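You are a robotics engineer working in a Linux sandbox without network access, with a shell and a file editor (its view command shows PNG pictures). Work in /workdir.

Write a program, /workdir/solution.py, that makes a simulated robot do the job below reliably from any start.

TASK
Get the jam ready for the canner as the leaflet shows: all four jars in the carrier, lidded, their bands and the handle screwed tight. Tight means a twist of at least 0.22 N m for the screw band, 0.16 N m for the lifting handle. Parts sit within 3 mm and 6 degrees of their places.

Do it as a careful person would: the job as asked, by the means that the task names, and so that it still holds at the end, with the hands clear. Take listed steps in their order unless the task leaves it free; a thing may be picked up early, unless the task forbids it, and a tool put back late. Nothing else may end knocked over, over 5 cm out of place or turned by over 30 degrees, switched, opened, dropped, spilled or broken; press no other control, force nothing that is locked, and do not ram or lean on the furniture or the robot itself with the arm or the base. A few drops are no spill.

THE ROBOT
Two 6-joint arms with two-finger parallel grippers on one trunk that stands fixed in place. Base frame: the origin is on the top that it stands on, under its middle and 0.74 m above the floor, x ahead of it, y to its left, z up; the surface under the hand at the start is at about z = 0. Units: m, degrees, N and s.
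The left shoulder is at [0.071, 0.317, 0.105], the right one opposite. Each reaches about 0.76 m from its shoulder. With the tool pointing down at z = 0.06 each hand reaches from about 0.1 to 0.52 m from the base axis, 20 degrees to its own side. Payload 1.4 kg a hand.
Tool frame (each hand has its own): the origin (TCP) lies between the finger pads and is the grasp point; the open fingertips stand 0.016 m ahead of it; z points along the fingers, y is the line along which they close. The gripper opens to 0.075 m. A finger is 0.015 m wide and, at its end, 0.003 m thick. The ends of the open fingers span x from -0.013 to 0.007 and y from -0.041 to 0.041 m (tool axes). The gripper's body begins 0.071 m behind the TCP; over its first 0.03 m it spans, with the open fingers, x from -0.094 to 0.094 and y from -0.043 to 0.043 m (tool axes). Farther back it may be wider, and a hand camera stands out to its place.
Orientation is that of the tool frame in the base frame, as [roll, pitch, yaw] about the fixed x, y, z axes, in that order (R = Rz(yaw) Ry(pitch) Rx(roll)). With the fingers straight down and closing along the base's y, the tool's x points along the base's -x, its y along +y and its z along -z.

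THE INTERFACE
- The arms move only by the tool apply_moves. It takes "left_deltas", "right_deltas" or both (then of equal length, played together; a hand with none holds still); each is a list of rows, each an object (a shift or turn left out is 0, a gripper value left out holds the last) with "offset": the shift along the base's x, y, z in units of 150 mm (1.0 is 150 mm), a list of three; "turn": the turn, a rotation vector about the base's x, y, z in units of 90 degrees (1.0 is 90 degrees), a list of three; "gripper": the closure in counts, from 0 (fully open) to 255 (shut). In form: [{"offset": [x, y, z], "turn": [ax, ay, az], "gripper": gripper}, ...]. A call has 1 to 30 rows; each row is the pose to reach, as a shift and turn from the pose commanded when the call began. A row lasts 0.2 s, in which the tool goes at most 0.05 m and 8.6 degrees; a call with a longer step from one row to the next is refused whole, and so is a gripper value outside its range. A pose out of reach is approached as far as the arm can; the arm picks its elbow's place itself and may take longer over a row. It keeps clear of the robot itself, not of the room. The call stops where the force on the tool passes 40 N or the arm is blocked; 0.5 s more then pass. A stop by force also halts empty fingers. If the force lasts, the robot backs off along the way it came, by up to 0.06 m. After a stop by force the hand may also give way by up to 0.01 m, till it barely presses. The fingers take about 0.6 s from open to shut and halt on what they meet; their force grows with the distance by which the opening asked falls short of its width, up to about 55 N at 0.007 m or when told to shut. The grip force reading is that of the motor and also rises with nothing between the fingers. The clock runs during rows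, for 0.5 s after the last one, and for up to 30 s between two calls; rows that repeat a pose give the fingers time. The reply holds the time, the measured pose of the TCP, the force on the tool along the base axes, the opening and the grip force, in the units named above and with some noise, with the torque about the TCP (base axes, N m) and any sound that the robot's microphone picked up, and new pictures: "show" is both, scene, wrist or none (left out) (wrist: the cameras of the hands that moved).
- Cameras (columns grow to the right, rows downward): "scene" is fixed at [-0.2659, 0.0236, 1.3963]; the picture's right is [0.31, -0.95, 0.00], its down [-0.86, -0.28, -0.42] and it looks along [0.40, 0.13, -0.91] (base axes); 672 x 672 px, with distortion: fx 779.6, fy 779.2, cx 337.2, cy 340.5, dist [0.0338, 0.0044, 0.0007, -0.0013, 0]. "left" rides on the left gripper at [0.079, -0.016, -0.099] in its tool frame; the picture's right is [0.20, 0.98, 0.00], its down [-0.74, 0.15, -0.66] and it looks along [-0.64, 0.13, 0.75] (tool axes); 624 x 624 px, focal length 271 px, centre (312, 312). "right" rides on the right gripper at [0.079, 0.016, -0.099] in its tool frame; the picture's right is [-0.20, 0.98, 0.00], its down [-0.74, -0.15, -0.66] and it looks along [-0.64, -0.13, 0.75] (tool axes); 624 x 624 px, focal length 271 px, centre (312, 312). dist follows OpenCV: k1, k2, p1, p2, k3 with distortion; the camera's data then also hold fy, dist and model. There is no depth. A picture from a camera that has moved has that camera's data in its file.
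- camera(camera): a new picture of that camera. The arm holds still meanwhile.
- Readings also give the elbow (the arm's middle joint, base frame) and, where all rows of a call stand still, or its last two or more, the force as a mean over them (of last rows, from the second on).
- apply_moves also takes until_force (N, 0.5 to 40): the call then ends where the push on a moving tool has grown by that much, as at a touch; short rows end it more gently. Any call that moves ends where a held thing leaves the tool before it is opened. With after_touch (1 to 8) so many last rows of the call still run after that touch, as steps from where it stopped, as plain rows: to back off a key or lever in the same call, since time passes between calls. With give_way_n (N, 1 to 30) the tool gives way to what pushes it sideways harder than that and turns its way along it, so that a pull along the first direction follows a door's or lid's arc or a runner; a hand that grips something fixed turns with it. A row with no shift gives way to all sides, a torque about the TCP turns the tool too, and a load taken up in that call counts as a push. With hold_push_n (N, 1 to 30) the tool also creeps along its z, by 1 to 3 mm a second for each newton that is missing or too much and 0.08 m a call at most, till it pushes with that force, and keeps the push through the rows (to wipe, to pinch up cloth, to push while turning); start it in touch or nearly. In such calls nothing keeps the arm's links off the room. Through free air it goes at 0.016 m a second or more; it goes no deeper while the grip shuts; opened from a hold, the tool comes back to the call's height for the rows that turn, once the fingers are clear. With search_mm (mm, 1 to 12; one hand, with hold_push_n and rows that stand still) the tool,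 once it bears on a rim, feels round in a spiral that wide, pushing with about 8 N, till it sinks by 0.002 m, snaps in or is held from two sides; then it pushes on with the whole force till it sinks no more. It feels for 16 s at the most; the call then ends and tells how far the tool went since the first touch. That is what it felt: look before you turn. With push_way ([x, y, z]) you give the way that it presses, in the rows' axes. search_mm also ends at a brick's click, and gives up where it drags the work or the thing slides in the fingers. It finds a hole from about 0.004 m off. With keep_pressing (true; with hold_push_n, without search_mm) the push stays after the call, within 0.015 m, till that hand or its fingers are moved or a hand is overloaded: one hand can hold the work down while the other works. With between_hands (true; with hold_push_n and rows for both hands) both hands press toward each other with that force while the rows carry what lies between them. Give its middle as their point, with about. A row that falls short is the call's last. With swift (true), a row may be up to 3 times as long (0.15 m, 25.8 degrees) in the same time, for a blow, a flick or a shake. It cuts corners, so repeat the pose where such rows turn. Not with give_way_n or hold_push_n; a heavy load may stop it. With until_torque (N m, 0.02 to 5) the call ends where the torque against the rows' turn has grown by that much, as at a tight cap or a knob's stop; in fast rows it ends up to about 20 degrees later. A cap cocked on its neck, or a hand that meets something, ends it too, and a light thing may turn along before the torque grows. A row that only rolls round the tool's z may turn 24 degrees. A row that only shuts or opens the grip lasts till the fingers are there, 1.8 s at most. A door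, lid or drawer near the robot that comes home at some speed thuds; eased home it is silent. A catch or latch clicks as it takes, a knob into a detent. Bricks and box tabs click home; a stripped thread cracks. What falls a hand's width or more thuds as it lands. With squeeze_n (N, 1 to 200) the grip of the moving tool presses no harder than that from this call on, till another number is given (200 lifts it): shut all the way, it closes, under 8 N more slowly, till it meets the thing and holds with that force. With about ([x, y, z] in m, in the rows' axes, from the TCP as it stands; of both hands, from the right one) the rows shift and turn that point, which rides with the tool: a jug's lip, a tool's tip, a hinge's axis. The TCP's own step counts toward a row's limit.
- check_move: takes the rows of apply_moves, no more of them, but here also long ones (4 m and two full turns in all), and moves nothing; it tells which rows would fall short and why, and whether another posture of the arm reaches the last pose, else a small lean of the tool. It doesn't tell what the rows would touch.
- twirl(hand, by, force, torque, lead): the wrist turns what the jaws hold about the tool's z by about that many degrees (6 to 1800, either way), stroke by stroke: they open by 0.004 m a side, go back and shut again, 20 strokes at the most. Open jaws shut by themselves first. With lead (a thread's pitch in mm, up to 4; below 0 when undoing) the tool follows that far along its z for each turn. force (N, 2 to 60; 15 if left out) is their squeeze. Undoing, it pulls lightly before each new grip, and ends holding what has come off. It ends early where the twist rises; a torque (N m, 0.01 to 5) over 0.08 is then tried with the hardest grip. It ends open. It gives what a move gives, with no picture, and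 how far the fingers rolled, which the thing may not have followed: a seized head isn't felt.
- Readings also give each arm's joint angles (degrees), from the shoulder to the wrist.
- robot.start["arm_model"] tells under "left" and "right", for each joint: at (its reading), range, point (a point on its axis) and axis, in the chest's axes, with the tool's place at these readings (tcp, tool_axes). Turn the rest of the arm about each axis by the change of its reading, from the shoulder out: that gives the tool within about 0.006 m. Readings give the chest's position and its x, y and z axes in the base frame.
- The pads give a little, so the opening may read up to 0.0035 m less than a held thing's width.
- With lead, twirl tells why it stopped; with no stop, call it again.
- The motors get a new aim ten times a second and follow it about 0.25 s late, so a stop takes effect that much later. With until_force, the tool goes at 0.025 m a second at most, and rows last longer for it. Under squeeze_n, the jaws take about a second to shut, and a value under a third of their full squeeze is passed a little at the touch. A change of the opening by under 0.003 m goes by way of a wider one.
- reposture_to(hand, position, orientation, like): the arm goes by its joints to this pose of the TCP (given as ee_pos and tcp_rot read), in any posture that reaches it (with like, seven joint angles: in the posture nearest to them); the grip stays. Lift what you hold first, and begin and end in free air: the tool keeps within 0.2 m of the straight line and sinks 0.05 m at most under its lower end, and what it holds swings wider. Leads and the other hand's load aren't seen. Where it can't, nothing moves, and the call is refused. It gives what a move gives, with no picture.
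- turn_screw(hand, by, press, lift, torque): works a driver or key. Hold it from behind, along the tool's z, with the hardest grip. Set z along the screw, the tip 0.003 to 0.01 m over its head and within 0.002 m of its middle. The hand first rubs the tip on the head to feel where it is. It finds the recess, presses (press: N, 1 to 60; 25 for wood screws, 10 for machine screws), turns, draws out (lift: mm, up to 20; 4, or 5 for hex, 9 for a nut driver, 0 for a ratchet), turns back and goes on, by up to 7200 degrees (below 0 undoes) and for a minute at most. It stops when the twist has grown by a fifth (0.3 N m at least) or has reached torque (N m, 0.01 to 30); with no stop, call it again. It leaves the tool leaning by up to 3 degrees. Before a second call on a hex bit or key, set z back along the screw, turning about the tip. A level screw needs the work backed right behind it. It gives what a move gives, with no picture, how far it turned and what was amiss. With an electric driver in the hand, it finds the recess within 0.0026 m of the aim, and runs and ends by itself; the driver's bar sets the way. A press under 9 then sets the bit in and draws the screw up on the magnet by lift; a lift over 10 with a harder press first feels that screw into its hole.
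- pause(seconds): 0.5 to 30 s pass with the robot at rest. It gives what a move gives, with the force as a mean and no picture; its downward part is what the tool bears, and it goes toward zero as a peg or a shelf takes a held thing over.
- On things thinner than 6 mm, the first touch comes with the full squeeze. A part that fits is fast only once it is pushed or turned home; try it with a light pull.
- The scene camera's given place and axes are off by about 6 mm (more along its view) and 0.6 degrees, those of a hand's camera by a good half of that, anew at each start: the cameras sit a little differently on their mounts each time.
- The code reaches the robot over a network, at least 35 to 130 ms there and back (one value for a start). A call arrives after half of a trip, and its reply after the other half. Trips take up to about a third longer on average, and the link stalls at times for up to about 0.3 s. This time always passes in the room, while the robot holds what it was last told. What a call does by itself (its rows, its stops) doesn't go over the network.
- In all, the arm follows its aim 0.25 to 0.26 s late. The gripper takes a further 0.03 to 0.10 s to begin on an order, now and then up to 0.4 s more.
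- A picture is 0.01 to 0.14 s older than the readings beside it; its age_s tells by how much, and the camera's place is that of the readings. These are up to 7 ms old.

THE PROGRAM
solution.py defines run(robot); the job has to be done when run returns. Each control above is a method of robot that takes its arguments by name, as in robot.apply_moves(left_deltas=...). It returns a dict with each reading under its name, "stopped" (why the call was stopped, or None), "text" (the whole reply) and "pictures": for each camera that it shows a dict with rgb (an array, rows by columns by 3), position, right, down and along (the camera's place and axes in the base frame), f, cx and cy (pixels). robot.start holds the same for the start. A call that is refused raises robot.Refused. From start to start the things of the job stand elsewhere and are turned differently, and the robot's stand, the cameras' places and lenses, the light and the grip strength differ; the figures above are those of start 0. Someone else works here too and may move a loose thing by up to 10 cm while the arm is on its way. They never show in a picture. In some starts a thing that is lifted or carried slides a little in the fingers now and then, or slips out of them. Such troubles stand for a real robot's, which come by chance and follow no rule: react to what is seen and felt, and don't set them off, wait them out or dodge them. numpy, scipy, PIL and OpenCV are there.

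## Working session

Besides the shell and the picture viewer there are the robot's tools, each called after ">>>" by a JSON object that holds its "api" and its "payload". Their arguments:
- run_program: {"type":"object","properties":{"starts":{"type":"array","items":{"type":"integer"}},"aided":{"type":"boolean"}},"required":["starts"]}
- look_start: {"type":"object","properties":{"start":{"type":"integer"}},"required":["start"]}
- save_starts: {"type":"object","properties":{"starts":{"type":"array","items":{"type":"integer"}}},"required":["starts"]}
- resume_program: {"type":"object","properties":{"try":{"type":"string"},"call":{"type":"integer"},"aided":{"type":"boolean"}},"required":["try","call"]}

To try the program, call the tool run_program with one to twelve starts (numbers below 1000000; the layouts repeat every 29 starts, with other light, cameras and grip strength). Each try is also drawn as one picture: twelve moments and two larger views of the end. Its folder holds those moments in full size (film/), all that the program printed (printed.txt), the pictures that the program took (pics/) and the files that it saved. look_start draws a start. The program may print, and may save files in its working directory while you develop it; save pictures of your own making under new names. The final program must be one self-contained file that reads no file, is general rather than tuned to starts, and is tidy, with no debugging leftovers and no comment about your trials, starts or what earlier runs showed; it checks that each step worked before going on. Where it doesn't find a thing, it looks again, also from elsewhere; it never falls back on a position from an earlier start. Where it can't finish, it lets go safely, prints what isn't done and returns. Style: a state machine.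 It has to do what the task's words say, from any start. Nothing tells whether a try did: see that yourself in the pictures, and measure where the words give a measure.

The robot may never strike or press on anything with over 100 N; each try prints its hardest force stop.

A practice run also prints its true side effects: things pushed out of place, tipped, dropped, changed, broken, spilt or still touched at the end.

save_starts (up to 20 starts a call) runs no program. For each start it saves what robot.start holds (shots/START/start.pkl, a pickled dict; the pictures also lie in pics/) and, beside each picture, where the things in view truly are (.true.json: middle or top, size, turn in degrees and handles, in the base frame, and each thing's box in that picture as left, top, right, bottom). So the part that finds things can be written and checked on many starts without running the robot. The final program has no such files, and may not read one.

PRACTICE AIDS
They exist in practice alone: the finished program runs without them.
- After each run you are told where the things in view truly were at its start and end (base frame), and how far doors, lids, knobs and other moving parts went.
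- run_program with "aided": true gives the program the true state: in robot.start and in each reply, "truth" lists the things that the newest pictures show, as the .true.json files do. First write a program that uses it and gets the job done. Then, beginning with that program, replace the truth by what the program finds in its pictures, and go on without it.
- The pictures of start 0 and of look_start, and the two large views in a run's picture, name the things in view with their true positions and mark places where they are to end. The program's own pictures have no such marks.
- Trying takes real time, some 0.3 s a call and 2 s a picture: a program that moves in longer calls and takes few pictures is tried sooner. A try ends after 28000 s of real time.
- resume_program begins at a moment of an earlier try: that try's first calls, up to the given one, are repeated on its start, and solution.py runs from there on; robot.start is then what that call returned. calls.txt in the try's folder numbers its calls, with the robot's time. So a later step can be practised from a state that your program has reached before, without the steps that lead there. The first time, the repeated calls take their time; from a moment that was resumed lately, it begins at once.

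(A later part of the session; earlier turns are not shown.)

>>> {"api": "run_program", "payload": {"starts": [12,14,15,16,17,18,20,22,23,24,34,36], "aided": true}}

```text
start 12: the program ran to its end; ended at 3194 s after 744 calls; force stops 0; side effects: none; picture: runs/031_start12/film.png
truly, at the start (base frame, m): jar carrier middle [0.364, 0.301, 0.013], turned -105.0 degrees; jam jar middle [0.492, 0.562, 0.035], turned -157.0 degrees; jar lid middle [0.277, -0.137, 0.008], turned 125.0 degrees; jam jar middle [0.155, 0.493, 0.035], turned -50.0 degrees; jar lid middle [0.535, -0.111, 0.008], turned 70.0 degrees; jam jar middle [0.32, 0.484, 0.035], turned -133.0 degrees; jar lid middle [0.407, 0.095, 0.008], turned 141.0 degrees; jam jar middle [0.085, 0.581, 0.035], turned 72.0 degrees; jar lid middle [0.288, -0.011, 0.008], turned 147.0 degrees; screw band middle [0.151, -0.029, 0.011], turned -91.0 degrees; screw band middle [0.458, -0.019, 0.011], turned -116.0 degrees; screw band middle [0.35, -0.092, 0.011], turned -179.0 degrees; screw band middle [0.218, 0.111, 0.011], turned 42.0 degrees; lifting handle middle [0.272, 0.802, 0.062], turned 107.0 degrees; leaflet middle [0.689, 0.344, 0.133], turned -87.0 degrees; handle holder middle [0.323, 0.69, 0.014], turned -90.0 degrees
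truly, at the end (base frame, m): jar carrier middle [0.364, 0.301, 0.013], turned -105.0 degrees; jam jar middle [0.492, 0.562, 0.035], turned -157.0 degrees; jar lid middle [0.277, -0.137, 0.008], turned 125.0 degrees; jam jar middle [0.155, 0.493, 0.035], turned -50.0 degrees; jar lid middle [0.535, -0.111, 0.008], turned 70.0 degrees; jam jar middle [0.32, 0.484, 0.035], turned -133.0 degrees; jar lid middle [0.407, 0.095, 0.008], turned 141.0 degrees; jam jar middle [0.085, 0.581, 0.035], turned 72.0 degrees; jar lid middle [0.288, -0.011, 0.008], turned 147.0 degrees; screw band middle [0.151, -0.029, 0.011], turned -91.0 degrees; screw band middle [0.458, -0.019, 0.011], turned -116.0 degrees; screw band middle [0.35, -0.092, 0.011], turned -179.0 degrees; screw band middle [0.218, 0.111, 0.011], turned 42.0 degrees; lifting handle middle [0.272, 0.802, 0.062], turned 107.0 degrees; handle holder middle [0.323, 0.69, 0.014], turned -90.0 degrees
survey: no clear route for the right arm
survey: no clear route for the right arm
survey: no clear route for the right arm
survey: no clear route for the right arm
survey: no clear route for the right arm
survey: no clear route for the right arm
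survey: no clear route for the right arm
survey: no clear route for the right arm
survey: no clear route for the right arm
survey: no clear route for the right arm
survey: no clear route for the right arm
survey: no clear route for the right arm
survey: no clear route for the right arm
survey: no clear route for the right arm
survey: no clear route for the right arm
survey: no clear route for the right arm
survey: no clear route for the right arm
survey: no clear route for the right arm
survey: no clear route for the right arm
survey: no clear route for the right arm
survey: no clear route for the right arm
survey: no clear route for the right arm
survey: no clear route for the right arm
survey: no clear route for the right arm
survey: no clear route for the right arm
survey: no clear route for the right arm
survey: no clear route for the right arm
survey: no clear route for the right arm
survey: no clear route for the right arm
survey: no clear route for the right arm
Not done: 4 jar(s) not in place, 4 lid(s) not in place, 4 band(s) not in place, 1 handle(s) not in place

start 14: the program ran to its end; ended at 1474 s after 617 calls; force stops 0; side effects: none; picture: runs/031_start14/film.png
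truly, at the start (base frame, m): jar carrier middle [0.386, 0.19, 0.013], turned 178.0 degrees; jam jar middle [0.448, 0.466, 0.035], turned -2.0 degrees; jar lid middle [0.127, -0.028, 0.008], turned -6.0 degrees; jam jar middle [0.434, 0.616, 0.035], turned 172.0 degrees; jar lid middle [0.169, 0.127, 0.008], turned -168.0 degrees; jam jar middle [0.109, 0.485, 0.035], turned 129.0 degrees; jar lid middle [0.158, 0.205, 0.008], turned -13.0 degrees; jam jar middle [0.475, 0.358, 0.035], turned -9.0 degrees; jar lid middle [0.454, -0.147, 0.008], turned 117.0 degrees; screw band middle [0.35, -0.265, 0.011], turned 180.0 degrees; screw band middle [0.311, 0.012, 0.011], turned -52.0 degrees; screw band middle [0.421, 0.016, 0.011], turned -15.0 degrees; screw band middle [0.245, -0.185, 0.011], turned -140.0 degrees; lifting handle middle [0.205, 0.386, 0.062], turned 19.0 degrees; leaflet middle [0.668, 0.269, 0.133], turned -88.0 degrees; handle holder middle [0.323, 0.59, 0.014], turned -90.0 degrees
truly, at the end (base frame, m): jar carrier middle [0.388, 0.19, 0.013], turned 178.0 degrees; jam jar middle [0.435, 0.236, 0.04], turned -16.0 degrees; jar lid middle [0.435, 0.236, 0.077], turned 161.0 degrees; jam jar middle [0.342, 0.238, 0.04], turned 159.0 degrees; jar lid middle [0.339, 0.146, 0.077], turned -149.0 degrees; jam jar middle [0.339, 0.146, 0.04], turned 18.0 degrees; jar lid middle [0.342, 0.238, 0.077], turned 46.0 degrees; jam jar middle [0.433, 0.142, 0.04], turned -76.0 degrees; jar lid middle [0.432, 0.142, 0.077], turned 164.0 degrees; screw band middle [0.433, 0.142, 0.075], turned -165.0 degrees; screw band middle [0.339, 0.146, 0.075], turned -118.0 degrees; screw band middle [0.342, 0.238, 0.075], turned -68.0 degrees; screw band middle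 [0.435, 0.236, 0.075], turned -145.0 degrees; lifting handle middle [0.388, 0.19, 0.08], turned -32.0 degrees; handle holder middle [0.323, 0.59, 0.014], turned -90.0 degrees
approach: the jar isn't where it was
carry: the carrier isn't seen where it was
The jam is ready for the canner.

start 15: the program ran to its end; ended at 1552 s after 650 calls; force stops 0; side effects: none; picture: runs/031_start15/film.png
truly, at the start (base frame, m): jar carrier middle [0.372, 0.212, 0.013], turned -106.0 degrees; jam jar middle [0.484, 0.539, 0.035], turned -128.0 degrees; jar lid middle [0.223, -0.183, 0.008], turned 36.0 degrees; jam jar middle [0.191, 0.598, 0.035], turned 130.0 degrees; jar lid middle [0.194, 0.008, 0.008], turned -125.0 degrees; jam jar middle [0.181, 0.433, 0.035], turned -2.0 degrees; jar lid middle [0.108, -0.001, 0.008], turned -169.0 degrees; jam jar middle [0.362, 0.451, 0.035], turned -83.0 degrees; jar lid middle [0.329, -0.087, 0.008], turned -95.0 degrees; screw band middle [0.402, 0.007, 0.011], turned 47.0 degrees; screw band middle [0.498, -0.266, 0.011], turned 138.0 degrees; screw band middle [0.328, -0.21, 0.011], turned -160.0 degrees; screw band middle [0.536, -0.093, 0.011], turned -10.0 degrees; lifting handle middle [0.329, 0.699, 0.062], turned 27.0 degrees; leaflet middle [0.684, 0.29, 0.133], turned -87.0 degrees; handle holder middle [0.323, 0.59, 0.014], turned -90.0 degrees
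truly, at the end (base frame, m): jar carrier middle [0.372, 0.207, 0.013], turned -106.0 degrees; jam jar middle [0.314, 0.176, 0.04], turned -169.0 degrees; jar lid middle [0.34, 0.264, 0.077], turned 171.0 degrees; jam jar middle [0.404, 0.149, 0.04], turned 100.0 degrees; jar lid middle [0.314, 0.177, 0.077], turned -73.0 degrees; jam jar middle [0.339, 0.265, 0.04], turned -15.0 degrees; jar lid middle [0.43, 0.24, 0.077], turned 176.0 degrees; jam jar middle [0.43, 0.24, 0.04], turned -61.0 degrees; jar lid middle [0.404, 0.15, 0.077], turned -6.0 degrees; screw band middle [0.404, 0.149, 0.075], turned 25.0 degrees; screw band middle [0.339, 0.265, 0.075], turned -161.0 degrees; screw band middle [0.314, 0.176, 0.075], turned 172.0 degrees; screw band middle [0.43, 0.24, 0.075], turned 18.0 degrees; lifting handle middle [0.372, 0.207, 0.08], turned -47.0 degrees; handle holder middle [0.323, 0.59, 0.014], turned -90.0 degrees
tug: the handle's thread hasn't caught
The jam is ready for the canner.

start 16: the program ran to its end; ended at 1805 s after 699 calls; force stops 0; side effects: none; picture: runs/031_start16/film.png
truly, at the start (base frame, m): jar carrier middle [0.259, -0.115, 0.013], turned 125.0 degrees; jam jar middle [0.203, 0.101, 0.035], turned 133.0 degrees; jar lid middle [0.169, -0.378, 0.008], turned 176.0 degrees; jam jar middle [0.553, 0.199, 0.035], turned -23.0 degrees; jar lid middle [0.422, -0.626, 0.008], turned -147.0 degrees; jam jar middle [0.363, 0.117, 0.035], turned 68.0 degrees; jar lid middle [0.123, -0.486, 0.008], turned 47.0 degrees; jam jar middle [0.079, 0.092, 0.035], turned -59.0 degrees; jar lid middle [0.412, -0.408, 0.008], turned -135.0 degrees; screw band middle [0.279, -0.319, 0.011], turned 38.0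 degrees; screw band middle [0.268, -0.427, 0.011], turned -56.0 degrees; screw band middle [0.211, -0.552, 0.011], turned 18.0 degrees; screw band middle [0.315, -0.514, 0.011], turned 148.0 degrees; lifting handle middle [0.299, 0.206, 0.062], turned 14.0 degrees; handle holder middle [0.323, 0.29, 0.014], turned -90.0 degrees; leaflet middle [0.541, -0.076, 0.133], turned -87.0 degrees
truly, at the end (base frame, m): jar carrier middle [0.26, -0.115, 0.013], turned 125.0 degrees; jam jar middle [0.271, -0.05, 0.04], turned -179.0 degrees; jar lid middle [0.324, -0.127, 0.077], turned -1.0 degrees; jam jar middle [0.247, -0.179, 0.04], turned -72.0 degrees; jar lid middle [0.271, -0.05, 0.077], turned 15.0 degrees; jam jar middle [0.324, -0.128, 0.04], turned 78.0 degrees; jar lid middle [0.193, -0.104, 0.077], turned -103.0 degrees; jam jar middle [0.194, -0.104, 0.04], turned -111.0 degrees; jar lid middle [0.247, -0.179, 0.077], turned -35.0 degrees; screw band middle [0.247, -0.179, 0.075], turned 35.0 degrees; screw band middle [0.324, -0.128, 0.075], turned -19.0 degrees; screw band middle [0.271, -0.05, 0.075], turned 98.0 degrees; screw band middle [0.194, -0.104, 0.075], turned -153.0 degrees; lifting handle middle [0.26, -0.115, 0.08], turned -55.0 degrees; handle holder middle [0.323, 0.29, 0.014], turned -90.0 degrees
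approach: the jar isn't where it was
recover: no clear route for the left arm
approach: the jar isn't where it was
approach: the jar isn't where it was
approach: the jar isn't where it was
approach: the jar isn't where it was
approach: the jar isn't where it was
approach: no clear route for the left arm
approach: the jar isn't where it was
approach: the jar isn't where it was
approach: no clear route for the left arm
approach: the jar isn't where it was
approach: the jar isn't where it was
approach: no clear route for the left arm
approach: the jar isn't where it was
The jam is ready for the canner.

start 17: the program ran to its end; ended at 1393 s after 586 calls; force stops 0; side effects: none; picture: runs/031_start17/film.png
truly, at the start (base frame, m): jar carrier middle [0.212, 0.051, 0.013], turned -72.0 degrees; jam jar middle [0.566, 0.27, 0.035], turned 6.0 degrees; jar lid middle [0.524, -0.376, 0.008], turned -60.0 degrees; jam jar middle [0.338, 0.245, 0.035], turned 23.0 degrees; jar lid middle [0.169, -0.26, 0.008], turned 131.0 degrees; jam jar middle [0.442, 0.108, 0.035], turned 28.0 degrees; jar lid middle [0.306, -0.207, 0.008], turned 147.0 degrees; jam jar middle [0.206, 0.431, 0.035], turned -5.0 degrees; jar lid middle [0.416, -0.34, 0.008], turned 166.0 degrees; screw band middle [0.455, -0.047, 0.011], turned -169.0 degrees; screw band middle [0.316, -0.345, 0.011], turned -166.0 degrees; screw band middle [0.403, -0.153, 0.011], turned -155.0 degrees; screw band middle [0.157, -0.456, 0.011], turned -15.0 degrees; lifting handle middle [0.379, 0.427, 0.062], turned -57.0 degrees; handle holder middle [0.337, 0.41, 0.014], turned -64.0 degrees; leaflet middle [0.63, -0.097, 0.133], turned -84.0 degrees
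truly, at the end (base frame, m): jar carrier middle [0.214, 0.052, 0.013], turned -73.0 degrees; jam jar middle [0.155, 0.082, 0.04], turned 32.0 degrees; jar lid middle [0.155, 0.082, 0.077], turned 104.0 degrees; jam jar middle [0.272, 0.021, 0.04], turned 37.0 degrees; jar lid middle [0.243, 0.11, 0.077], turned -91.0 degrees; jam jar middle [0.183, -0.006, 0.04], turned 40.0 degrees; jar lid middle [0.183, -0.006, 0.077], turned -114.0 degrees; jam jar middle [0.244, 0.11, 0.04], turned -44.0 degrees; jar lid middle [0.273, 0.02, 0.077], turned -76.0 degrees; screw band middle [0.155, 0.082, 0.075], turned -164.0 degrees; screw band middle [0.183, -0.006, 0.075], turned -131.0 degrees; screw band middle [0.272, 0.021, 0.075], turned -162.0 degrees; screw band middle [0.244, 0.11, 0.075], turned 161.0 degrees; lifting handle middle [0.214, 0.052, 0.08], turned -150.0 degrees; handle holder middle [0.336, 0.41, 0.014], turned -64.0 degrees
The jam is ready for the canner.

start 18: the program ran to its end; ended at 1738 s after 768 calls; force stops 0; side effects: none; picture: runs/031_start18/film.png
truly, at the start (base frame, m): jar carrier middle [0.38, 0.19, 0.013], turned -167.0 degrees; jam jar middle [0.224, 0.499, 0.035], turned 54.0 degrees; jar lid middle [0.347, -0.208, 0.008], turned -1.0 degrees; jam jar middle [0.435, 0.412, 0.035], turned 132.0 degrees; jar lid middle [0.132, -0.19, 0.008], turned -146.0 degrees; jam jar middle [0.196, 0.29, 0.035], turned 153.0 degrees; jar lid middle [0.27, 0.004, 0.008], turned -149.0 degrees; jam jar middle [0.3, 0.385, 0.035], turned -104.0 degrees; screw band middle [0.359, -0.078, 0.011], turned 87.0 degrees; screw band middle [0.309, -0.286, 0.011], turned -105.0 degrees; screw band middle [0.116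, 0.107, 0.011], turned -43.0 degrees; screw band middle [0.176, -0.073, 0.011], turned -139.0 degrees; lifting handle middle [0.221, 0.692, 0.062], turned 48.0 degrees; leaflet middle [0.672, 0.148, 0.133], turned -80.0 degrees; handle holder middle [0.323, 0.59, 0.014], turned -90.0 degrees
truly, at the end (base frame, m): jar carrier middle [0.381, 0.186, 0.013], turned -167.0 degrees; jam jar middle [0.345, 0.131, 0.04], turned 41.0 degrees; jar lid middle [0.436, 0.151, 0.077], turned 76.0 degrees; jam jar middle [0.436, 0.151, 0.04], turned 103.0 degrees; jar lid middle [0.252, 0.163, 0.008], turned 40.0 degrees; jam jar middle [0.325, 0.222, 0.04], turned 148.0 degrees; jar lid middle [0.345, 0.131, 0.077], turned -56.0 degrees; jam jar middle [0.415, 0.242, 0.04], turned -163.0 degrees; jar lid middle [0.415, 0.243, 0.077], turned 42.0 degrees; screw band middle [0.325, 0.223, 0.093], turned 72.0 degrees; screw band middle [0.436, 0.151, 0.075], turned -105.0 degrees; screw band middle [0.415, 0.242, 0.075], turned -107.0 degrees; screw band middle [0.345, 0.131, 0.075], turned -122.0 degrees; lifting handle middle [0.381, 0.186, 0.08], turned -38.0 degrees; handle holder middle [0.323, 0.59, 0.014], turned -90.0 degrees
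carry: the left arm was stopped: stopped in row 8 (left hand): the held thing left the tool; the commanded pose is now the measured one
carry: the left arm was stopped: stopped in row 8 (left hand): the held thing left the tool; the commanded pose is now the measured one
carry: the right arm was stopped: stopped in row 7 (right hand): the held thing left the tool; the commanded pose is now the measured one
place: the band doesn't go in
regrip: the left arm was stopped: out of reach
place: the band doesn't go in
place: the band doesn't go in
place: the band doesn't go in
place: the band doesn't go in
place: the band doesn't go in
regrip: the jaws didn't close on the band
regrip: the jaws didn't close on the band
regrip: the jaws didn't close on the band
Not done: a band may not be screwed tight, a band may not be screwed tight

start 20: the program ran to its end; ended at 1560 s after 662 calls; force stops 0; side effects: none; picture: runs/031_start20/film.png
truly, at the start (base frame, m): jar carrier middle [0.286, 0.195, 0.013], turned 2.0 degrees; jam jar middle [0.457, 0.222, 0.035], turned 67.0 degrees; jar lid middle [0.437, -0.179, 0.008], turned -124.0 degrees; jam jar middle [0.283, 0.38, 0.035], turned 91.0 degrees; jar lid middle [0.168, -0.317, 0.008], turned -83.0 degrees; jam jar middle [0.462, 0.055, 0.035], turned -58.0 degrees; jar lid middle [0.208, -0.034, 0.008], turned 176.0 degrees; jam jar middle [0.376, 0.381, 0.035], turned 90.0 degrees; jar lid middle [0.123, -0.134, 0.008], turned 105.0 degrees; screw band middle [0.262, -0.16, 0.011], turned 131.0 degrees; screw band middle [0.451, -0.352, 0.011], turned -55.0 degrees; screw band middle [0.395, -0.073, 0.011], turned 164.0 degrees; screw band middle [0.354, -0.262, 0.011], turned 127.0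 degrees; lifting handle middle [0.227, 0.467, 0.062], turned 152.0 degrees; handle holder middle [0.323, 0.49, 0.014], turned -90.0 degrees; leaflet middle [0.658, 0.208, 0.133], turned -81.0 degrees
truly, at the end (base frame, m): jar carrier middle [0.287, 0.196, 0.013], turned 1.0 degrees; jam jar middle [0.334, 0.151, 0.04], turned 96.0 degrees; jar lid middle [0.24, 0.241, 0.077], turned -66.0 degrees; jam jar middle [0.24, 0.24, 0.04], turned 50.0 degrees; jar lid middle [0.333, 0.244, 0.077], turned 151.0 degrees; jam jar middle [0.333, 0.244, 0.04], turned -18.0 degrees; jar lid middle [0.241, 0.149, 0.077], turned -100.0 degrees; jam jar middle [0.241, 0.148, 0.04], turned 102.0 degrees; jar lid middle [0.334, 0.151, 0.077], turned -108.0 degrees; screw band middle [0.241, 0.148, 0.075], turned 130.0 degrees; screw band middle [0.24, 0.24, 0.075], turned -75.0 degrees; screw band middle [0.334, 0.151, 0.075], turned 150.0 degrees; screw band middle [0.333, 0.244, 0.075], turned 144.0 degrees; lifting handle middle [0.287, 0.196, 0.08], turned 101.0 degrees
carry: the left arm was stopped: stopped in row 9 (left hand): the held thing left the tool; the commanded pose is now the measured one
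The jam is ready for the canner.

start 22: the program ran to its end; ended at 1473 s after 620 calls; force stops 0; side effects: none; picture: runs/031_start22/film.png
truly, at the start (base frame, m): jar carrier middle [0.424, 0.19, 0.013], turned 16.0 degrees; jam jar middle [0.108, 0.436, 0.035], turned -52.0 degrees; jar lid middle [0.255, 0.154, 0.008], turned -179.0 degrees; jam jar middle [0.263, 0.382, 0.035], turned -149.0 degrees; jar lid middle [0.386, -0.286, 0.008], turned -27.0 degrees; jam jar middle [0.445, 0.503, 0.035], turned -79.0 degrees; jar lid middle [0.228, -0.163, 0.008], turned 172.0 degrees; jam jar middle [0.36, 0.478, 0.035], turned 113.0 degrees; screw band middle [0.231, -0.05, 0.011], turned -83.0 degrees; screw band middle [0.164, -0.344, 0.011], turned 11.0 degrees; screw band middle [0.427, -0.176, 0.011], turned 51.0 degrees; screw band middle [0.536, 0.005, 0.011], turned -102.0 degrees; lifting handle middle [0.398, 0.386, 0.062], turned -73.0 degrees; leaflet middle [0.687, 0.27, 0.133], turned -86.0 degrees; handle holder middle [0.323, 0.59, 0.014], turned -90.0 degrees
truly, at the end (base frame, m): jar carrier middle [0.426, 0.191, 0.013], turned 15.0 degrees; jam jar middle [0.368, 0.224, 0.04], turned -109.0 degrees; jar lid middle [0.368, 0.225, 0.077], turned -138.0 degrees; jam jar middle [0.458, 0.249, 0.04], turned -163.0 degrees; jar lid middle [0.457, 0.249, 0.077], turned 107.0 degrees; jam jar middle [0.483, 0.159, 0.04], turned -119.0 degrees; jar lid middle [0.392, 0.134, 0.077], turned -101.0 degrees; jam jar middle [0.392, 0.134, 0.04], turned 86.0 degrees; jar lid middle [0.483, 0.159, 0.077], turned -9.0 degrees; screw band middle [0.392, 0.134, 0.075], turned -127.0 degrees; screw band middle [0.483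, 0.159, 0.075], turned 143.0 degrees; screw band middle [0.368, 0.224, 0.075], turned 66.0 degrees; screw band middle [0.458, 0.249, 0.075], turned -117.0 degrees; lifting handle middle [0.426, 0.191, 0.08], turned -120.0 degrees; handle holder middle [0.323, 0.59, 0.014], turned -90.0 degrees
carry: the left arm was stopped: stopped in row 8 (left hand): the held thing left the tool; the commanded pose is now the measured one
The jam is ready for the canner.

start 23: the program ran to its end; ended at 1356 s after 572 calls; force stops 0; side effects: none; picture: runs/031_start23/film.png
truly, at the start (base frame, m): jar carrier middle [0.344, 0.017, 0.013], turned -90.0 degrees; jam jar middle [0.102, 0.064, 0.035], turned -109.0 degrees; jar lid middle [0.35, -0.412, 0.008], turned 126.0 degrees; jam jar middle [0.232, 0.384, 0.035], turned 125.0 degrees; jar lid middle [0.453, -0.439, 0.008], turned -73.0 degrees; jam jar middle [0.189, 0.214, 0.035], turned 36.0 degrees; jar lid middle [0.323, -0.168, 0.008], turned -20.0 degrees; jam jar middle [0.468, 0.187, 0.035], turned 125.0 degrees; jar lid middle [0.131, -0.121, 0.008], turned -151.0 degrees; screw band middle [0.267, -0.366, 0.011], turned -160.0 degrees; screw band middle [0.167, -0.469, 0.011], turned -58.0 degrees; screw band middle [0.433, -0.36, 0.011], turned -57.0 degrees; screw band middle [0.545, -0.081, 0.011], turned -115.0 degrees; lifting handle middle [0.367, 0.186, 0.062], turned -142.0 degrees; handle holder middle [0.323, 0.39, 0.014], turned -90.0 degrees; leaflet middle [0.709, 0.052, 0.133], turned -87.0 degrees
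truly, at the end (base frame, m): jar carrier middle [0.343, 0.02, 0.013], turned -91.0 degrees; jam jar middle [0.388, -0.028, 0.04], turned -137.0 degrees; jar lid middle [0.388, -0.028, 0.077], turned -114.0 degrees; jam jar middle [0.297, 0.067, 0.04], turned 79.0 degrees; jar lid middle [0.389, 0.065, 0.077], turned 66.0 degrees; jam jar middle [0.294, -0.026, 0.04], turned 52.0 degrees; jar lid middle [0.294, -0.026, 0.077], turned 75.0 degrees; jam jar middle [0.39, 0.065, 0.04], turned 151.0 degrees; jar lid middle [0.296, 0.067, 0.077], turned -30.0 degrees; screw band middle [0.294, -0.026, 0.075], turned -123.0 degrees; screw band middle [0.297, 0.067, 0.075], turned 35.0 degrees; screw band middle [0.388, -0.028, 0.075], turned -48.0 degrees; screw band middle [0.39, 0.065, 0.075], turned -122.0 degrees; lifting handle middle [0.343, 0.02, 0.08], turned -169.0 degrees; handle holder middle [0.323, 0.39, 0.014], turned -90.0 degrees
approach: the band isn't where it was
The jam is ready for the canner.

start 24: the program ran to its end; ended at 1528 s after 636 calls; force stops 0; side effects: none; picture: runs/031_start24/film.png
truly, at the start (base frame, m): jar carrier middle [0.417, 0.152, 0.013], turned -4.0 degrees; jam jar middle [0.427, 0.604, 0.035], turned 127.0 degrees; jar lid middle [0.217, 0.199, 0.008], turned -50.0 degrees; jam jar middle [0.323, 0.381, 0.035], turned 158.0 degrees; jar lid middle [0.252, -0.116, 0.008], turned -137.0 degrees; jam jar middle [0.506, 0.305, 0.035], turned -180.0 degrees; jar lid middle [0.185, 0.081, 0.008], turned 13.0 degrees; jam jar middle [0.502, 0.449, 0.035], turned -71.0 degrees; jar lid middle [0.326, -0.032, 0.008], turned -5.0 degrees; screw band middle [0.336, -0.109, 0.011], turned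 -83.0 degrees; screw band middle [0.263, -0.441, 0.011], turned 23.0 degrees; screw band middle [0.488, -0.203, 0.011], turned 174.0 degrees; screw band middle [0.491, -0.116, 0.011], turned -119.0 degrees; lifting handle middle [0.215, 0.305, 0.062], turned 35.0 degrees; handle holder middle [0.323, 0.49, 0.014], turned -90.0 degrees; leaflet middle [0.701, 0.06, 0.133], turned -84.0 degrees
truly, at the end (base frame, m): jar carrier middle [0.419, 0.152, 0.013], turned -5.0 degrees; jam jar middle [0.377, 0.203, 0.04], turned 129.0 degrees; jar lid middle [0.376, 0.203, 0.077], turned 4.0 degrees; jam jar middle [0.369, 0.11, 0.04], turned -163.0 degrees; jar lid middle [0.461, 0.102, 0.077], turned -72.0 degrees; jam jar middle [0.469, 0.195, 0.04], turned -148.0 degrees; jar lid middle [0.469, 0.195, 0.077], turned 119.0 degrees; jam jar middle [0.461, 0.103, 0.04], turned -108.0 degrees; jar lid middle [0.368, 0.11, 0.077], turned 83.0 degrees; screw band middle [0.369, 0.11, 0.075], turned -89.0 degrees; screw band middle [0.469, 0.195, 0.075], turned 119.0 degrees; screw band middle [0.377, 0.203, 0.075], turned -151.0 degrees; screw band middle [0.461, 0.103, 0.075], turned -115.0 degrees; lifting handle middle [0.419, 0.152, 0.08], turned 9.0 degrees; handle holder middle [0.323, 0.49, 0.014], turned -90.0 degrees
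The jam is ready for the canner.

start 34: the program ran to its end; ended at 1608 s after 687 calls; force stops 0; side effects: none; picture: runs/031_start34/film.png
truly, at the start (base frame, m): jar carrier middle [0.413, 0.028, 0.013], turned -88.0 degrees; jam jar middle [0.215, 0.252, 0.035], turned -144.0 degrees; jar lid middle [0.223, 0.021, 0.008], turned -25.0 degrees; jam jar middle [0.197, 0.117, 0.035], turned -80.0 degrees; jar lid middle [0.152, -0.058, 0.008], turned -103.0 degrees; jam jar middle [0.37, 0.275, 0.035], turned 144.0 degrees; jar lid middle [0.562, -0.314, 0.008], turned -141.0 degrees; jam jar middle [0.466, 0.27, 0.035], turned -135.0 degrees; jar lid middle [0.269, -0.119, 0.008], turned 89.0 degrees; screw band middle [0.201, -0.461, 0.011], turned -147.0 degrees; screw band middle [0.245, -0.197, 0.011], turned -35.0 degrees; screw band middle [0.395, -0.29, 0.011], turned -61.0 degrees; screw band middle [0.388, -0.463, 0.011], turned 88.0 degrees; lifting handle middle [0.26, 0.375, 0.062], turned -93.0 degrees; handle holder middle [0.323, 0.44, 0.014], turned -90.0 degrees; leaflet middle [0.68, 0.146, 0.133], turned -87.0 degrees
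truly, at the end (base frame, m): jar carrier middle [0.414, 0.032, 0.013], turned -89.0 degrees; jam jar middle [0.368, -0.016, 0.04], turned -137.0 degrees; jar lid middle [0.367, 0.077, 0.077], turned 54.0 degrees; jam jar middle [0.366, 0.077, 0.04], turned -6.0 degrees; jar lid middle [0.369, -0.016, 0.077], turned -65.0 degrees; jam jar middle [0.462, -0.013, 0.04], turned 105.0 degrees; jar lid middle [0.462, -0.014, 0.077], turned -63.0 degrees; jam jar middle [0.459, 0.079, 0.04], turned 124.0 degrees; jar lid middle [0.459, 0.079, 0.077], turned 94.0 degrees; screw band middle [0.459, 0.079, 0.075], turned 179.0 degrees; screw band middle [0.368, -0.016, 0.075], turned -42.0 degrees; screw band middle [0.366, 0.077, 0.075], turned -22.0 degrees; screw band middle [0.462, -0.013, 0.075], turned 94.0 degrees; lifting handle middle [0.414, 0.032, 0.08], turned -108.0 degrees; handle holder middle [0.323, 0.44, 0.014], turned -90.0 degrees
tighten: the right arm was stopped: stopped in row 6 (right hand): the arm was blocked; the commanded pose is now the measured one
tighten: the right arm was stopped: stopped in row 3 (right hand): the arm was blocked; the commanded pose is now the measured one
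tighten: the right arm was stopped: stopped in row 3 (right hand): the arm was blocked; the commanded pose is now the measured one
tighten: the right arm was stopped: stopped in row 3 (right hand): the arm was blocked; the commanded pose is now the measured one
tighten: the left arm was stopped: stopped in row 6 (left hand): the arm was blocked; the commanded pose is now the measured one
tighten: the left arm was stopped: stopped in row 3 (left hand): the arm was blocked; the commanded pose is now the measured one
The jam is ready for the canner.

start 36: the program ran to its end; ended at 1492 s after 623 calls; force stops 0; side effects: none; picture: runs/031_start36/film.png
truly, at the start (base frame, m): jar carrier middle [0.409, 0.103, 0.013], turned -82.0 degrees; jam jar middle [0.434, 0.41, 0.035], turned 97.0 degrees; jar lid middle [0.231, -0.268, 0.008], turned 132.0 degrees; jam jar middle [0.415, 0.534, 0.035], turned 36.0 degrees; jar lid middle [0.385, -0.071, 0.008], turned 154.0 degrees; jam jar middle [0.33, 0.322, 0.035], turned 174.0 degrees; jar lid middle [0.21, 0.023, 0.008], turned -10.0 degrees; jam jar middle [0.221, 0.377, 0.035], turned -87.0 degrees; jar lid middle [0.428, -0.163, 0.008], turned 67.0 degrees; screw band middle [0.26, -0.428, 0.011], turned -28.0 degrees; screw band middle [0.284, -0.062, 0.011], turned 1.0 degrees; screw band middle [0.308, -0.153, 0.011], turned -48.0 degrees; screw band middle [0.492, -0.365, 0.011], turned -21.0 degrees; lifting handle middle [0.432, 0.305, 0.062], turned 147.0 degrees; handle holder middle [0.323, 0.49, 0.014], turned -90.0 degrees; leaflet middle [0.681, 0.067, 0.133], turned -84.0 degrees
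truly, at the end (base frame, m): jar carrier middle [0.412, 0.106, 0.013], turned -83.0 degrees; jam jar middle [0.452, 0.158, 0.04], turned 119.0 degrees; jar lid middle [0.464, 0.065, 0.077], turned -70.0 degrees; jam jar middle [0.464, 0.065, 0.04], turned 10.0 degrees; jar lid middle [0.371, 0.054, 0.077], turned -139.0 degrees; jam jar middle [0.36, 0.146, 0.04], turned -131.0 degrees; jar lid middle [0.36, 0.146, 0.077], turned 94.0 degrees; jam jar middle [0.372, 0.054, 0.04], turned -125.0 degrees; jar lid middle [0.452, 0.158, 0.077], turned -143.0 degrees; screw band middle [0.452, 0.158, 0.075], turned 71.0 degrees; screw band middle [0.36, 0.146, 0.075], turned 1.0 degrees; screw band middle [0.372, 0.054, 0.075], turned -66.0 degrees; screw band middle [0.464, 0.065, 0.075], turned 25.0 degrees; lifting handle middle [0.412, 0.106, 0.08], turned 154.0 degrees; handle holder middle [0.323, 0.49, 0.014], turned -90.0 degrees
regrip: the left arm was stopped: out of reach
The jam is ready for the canner.
```

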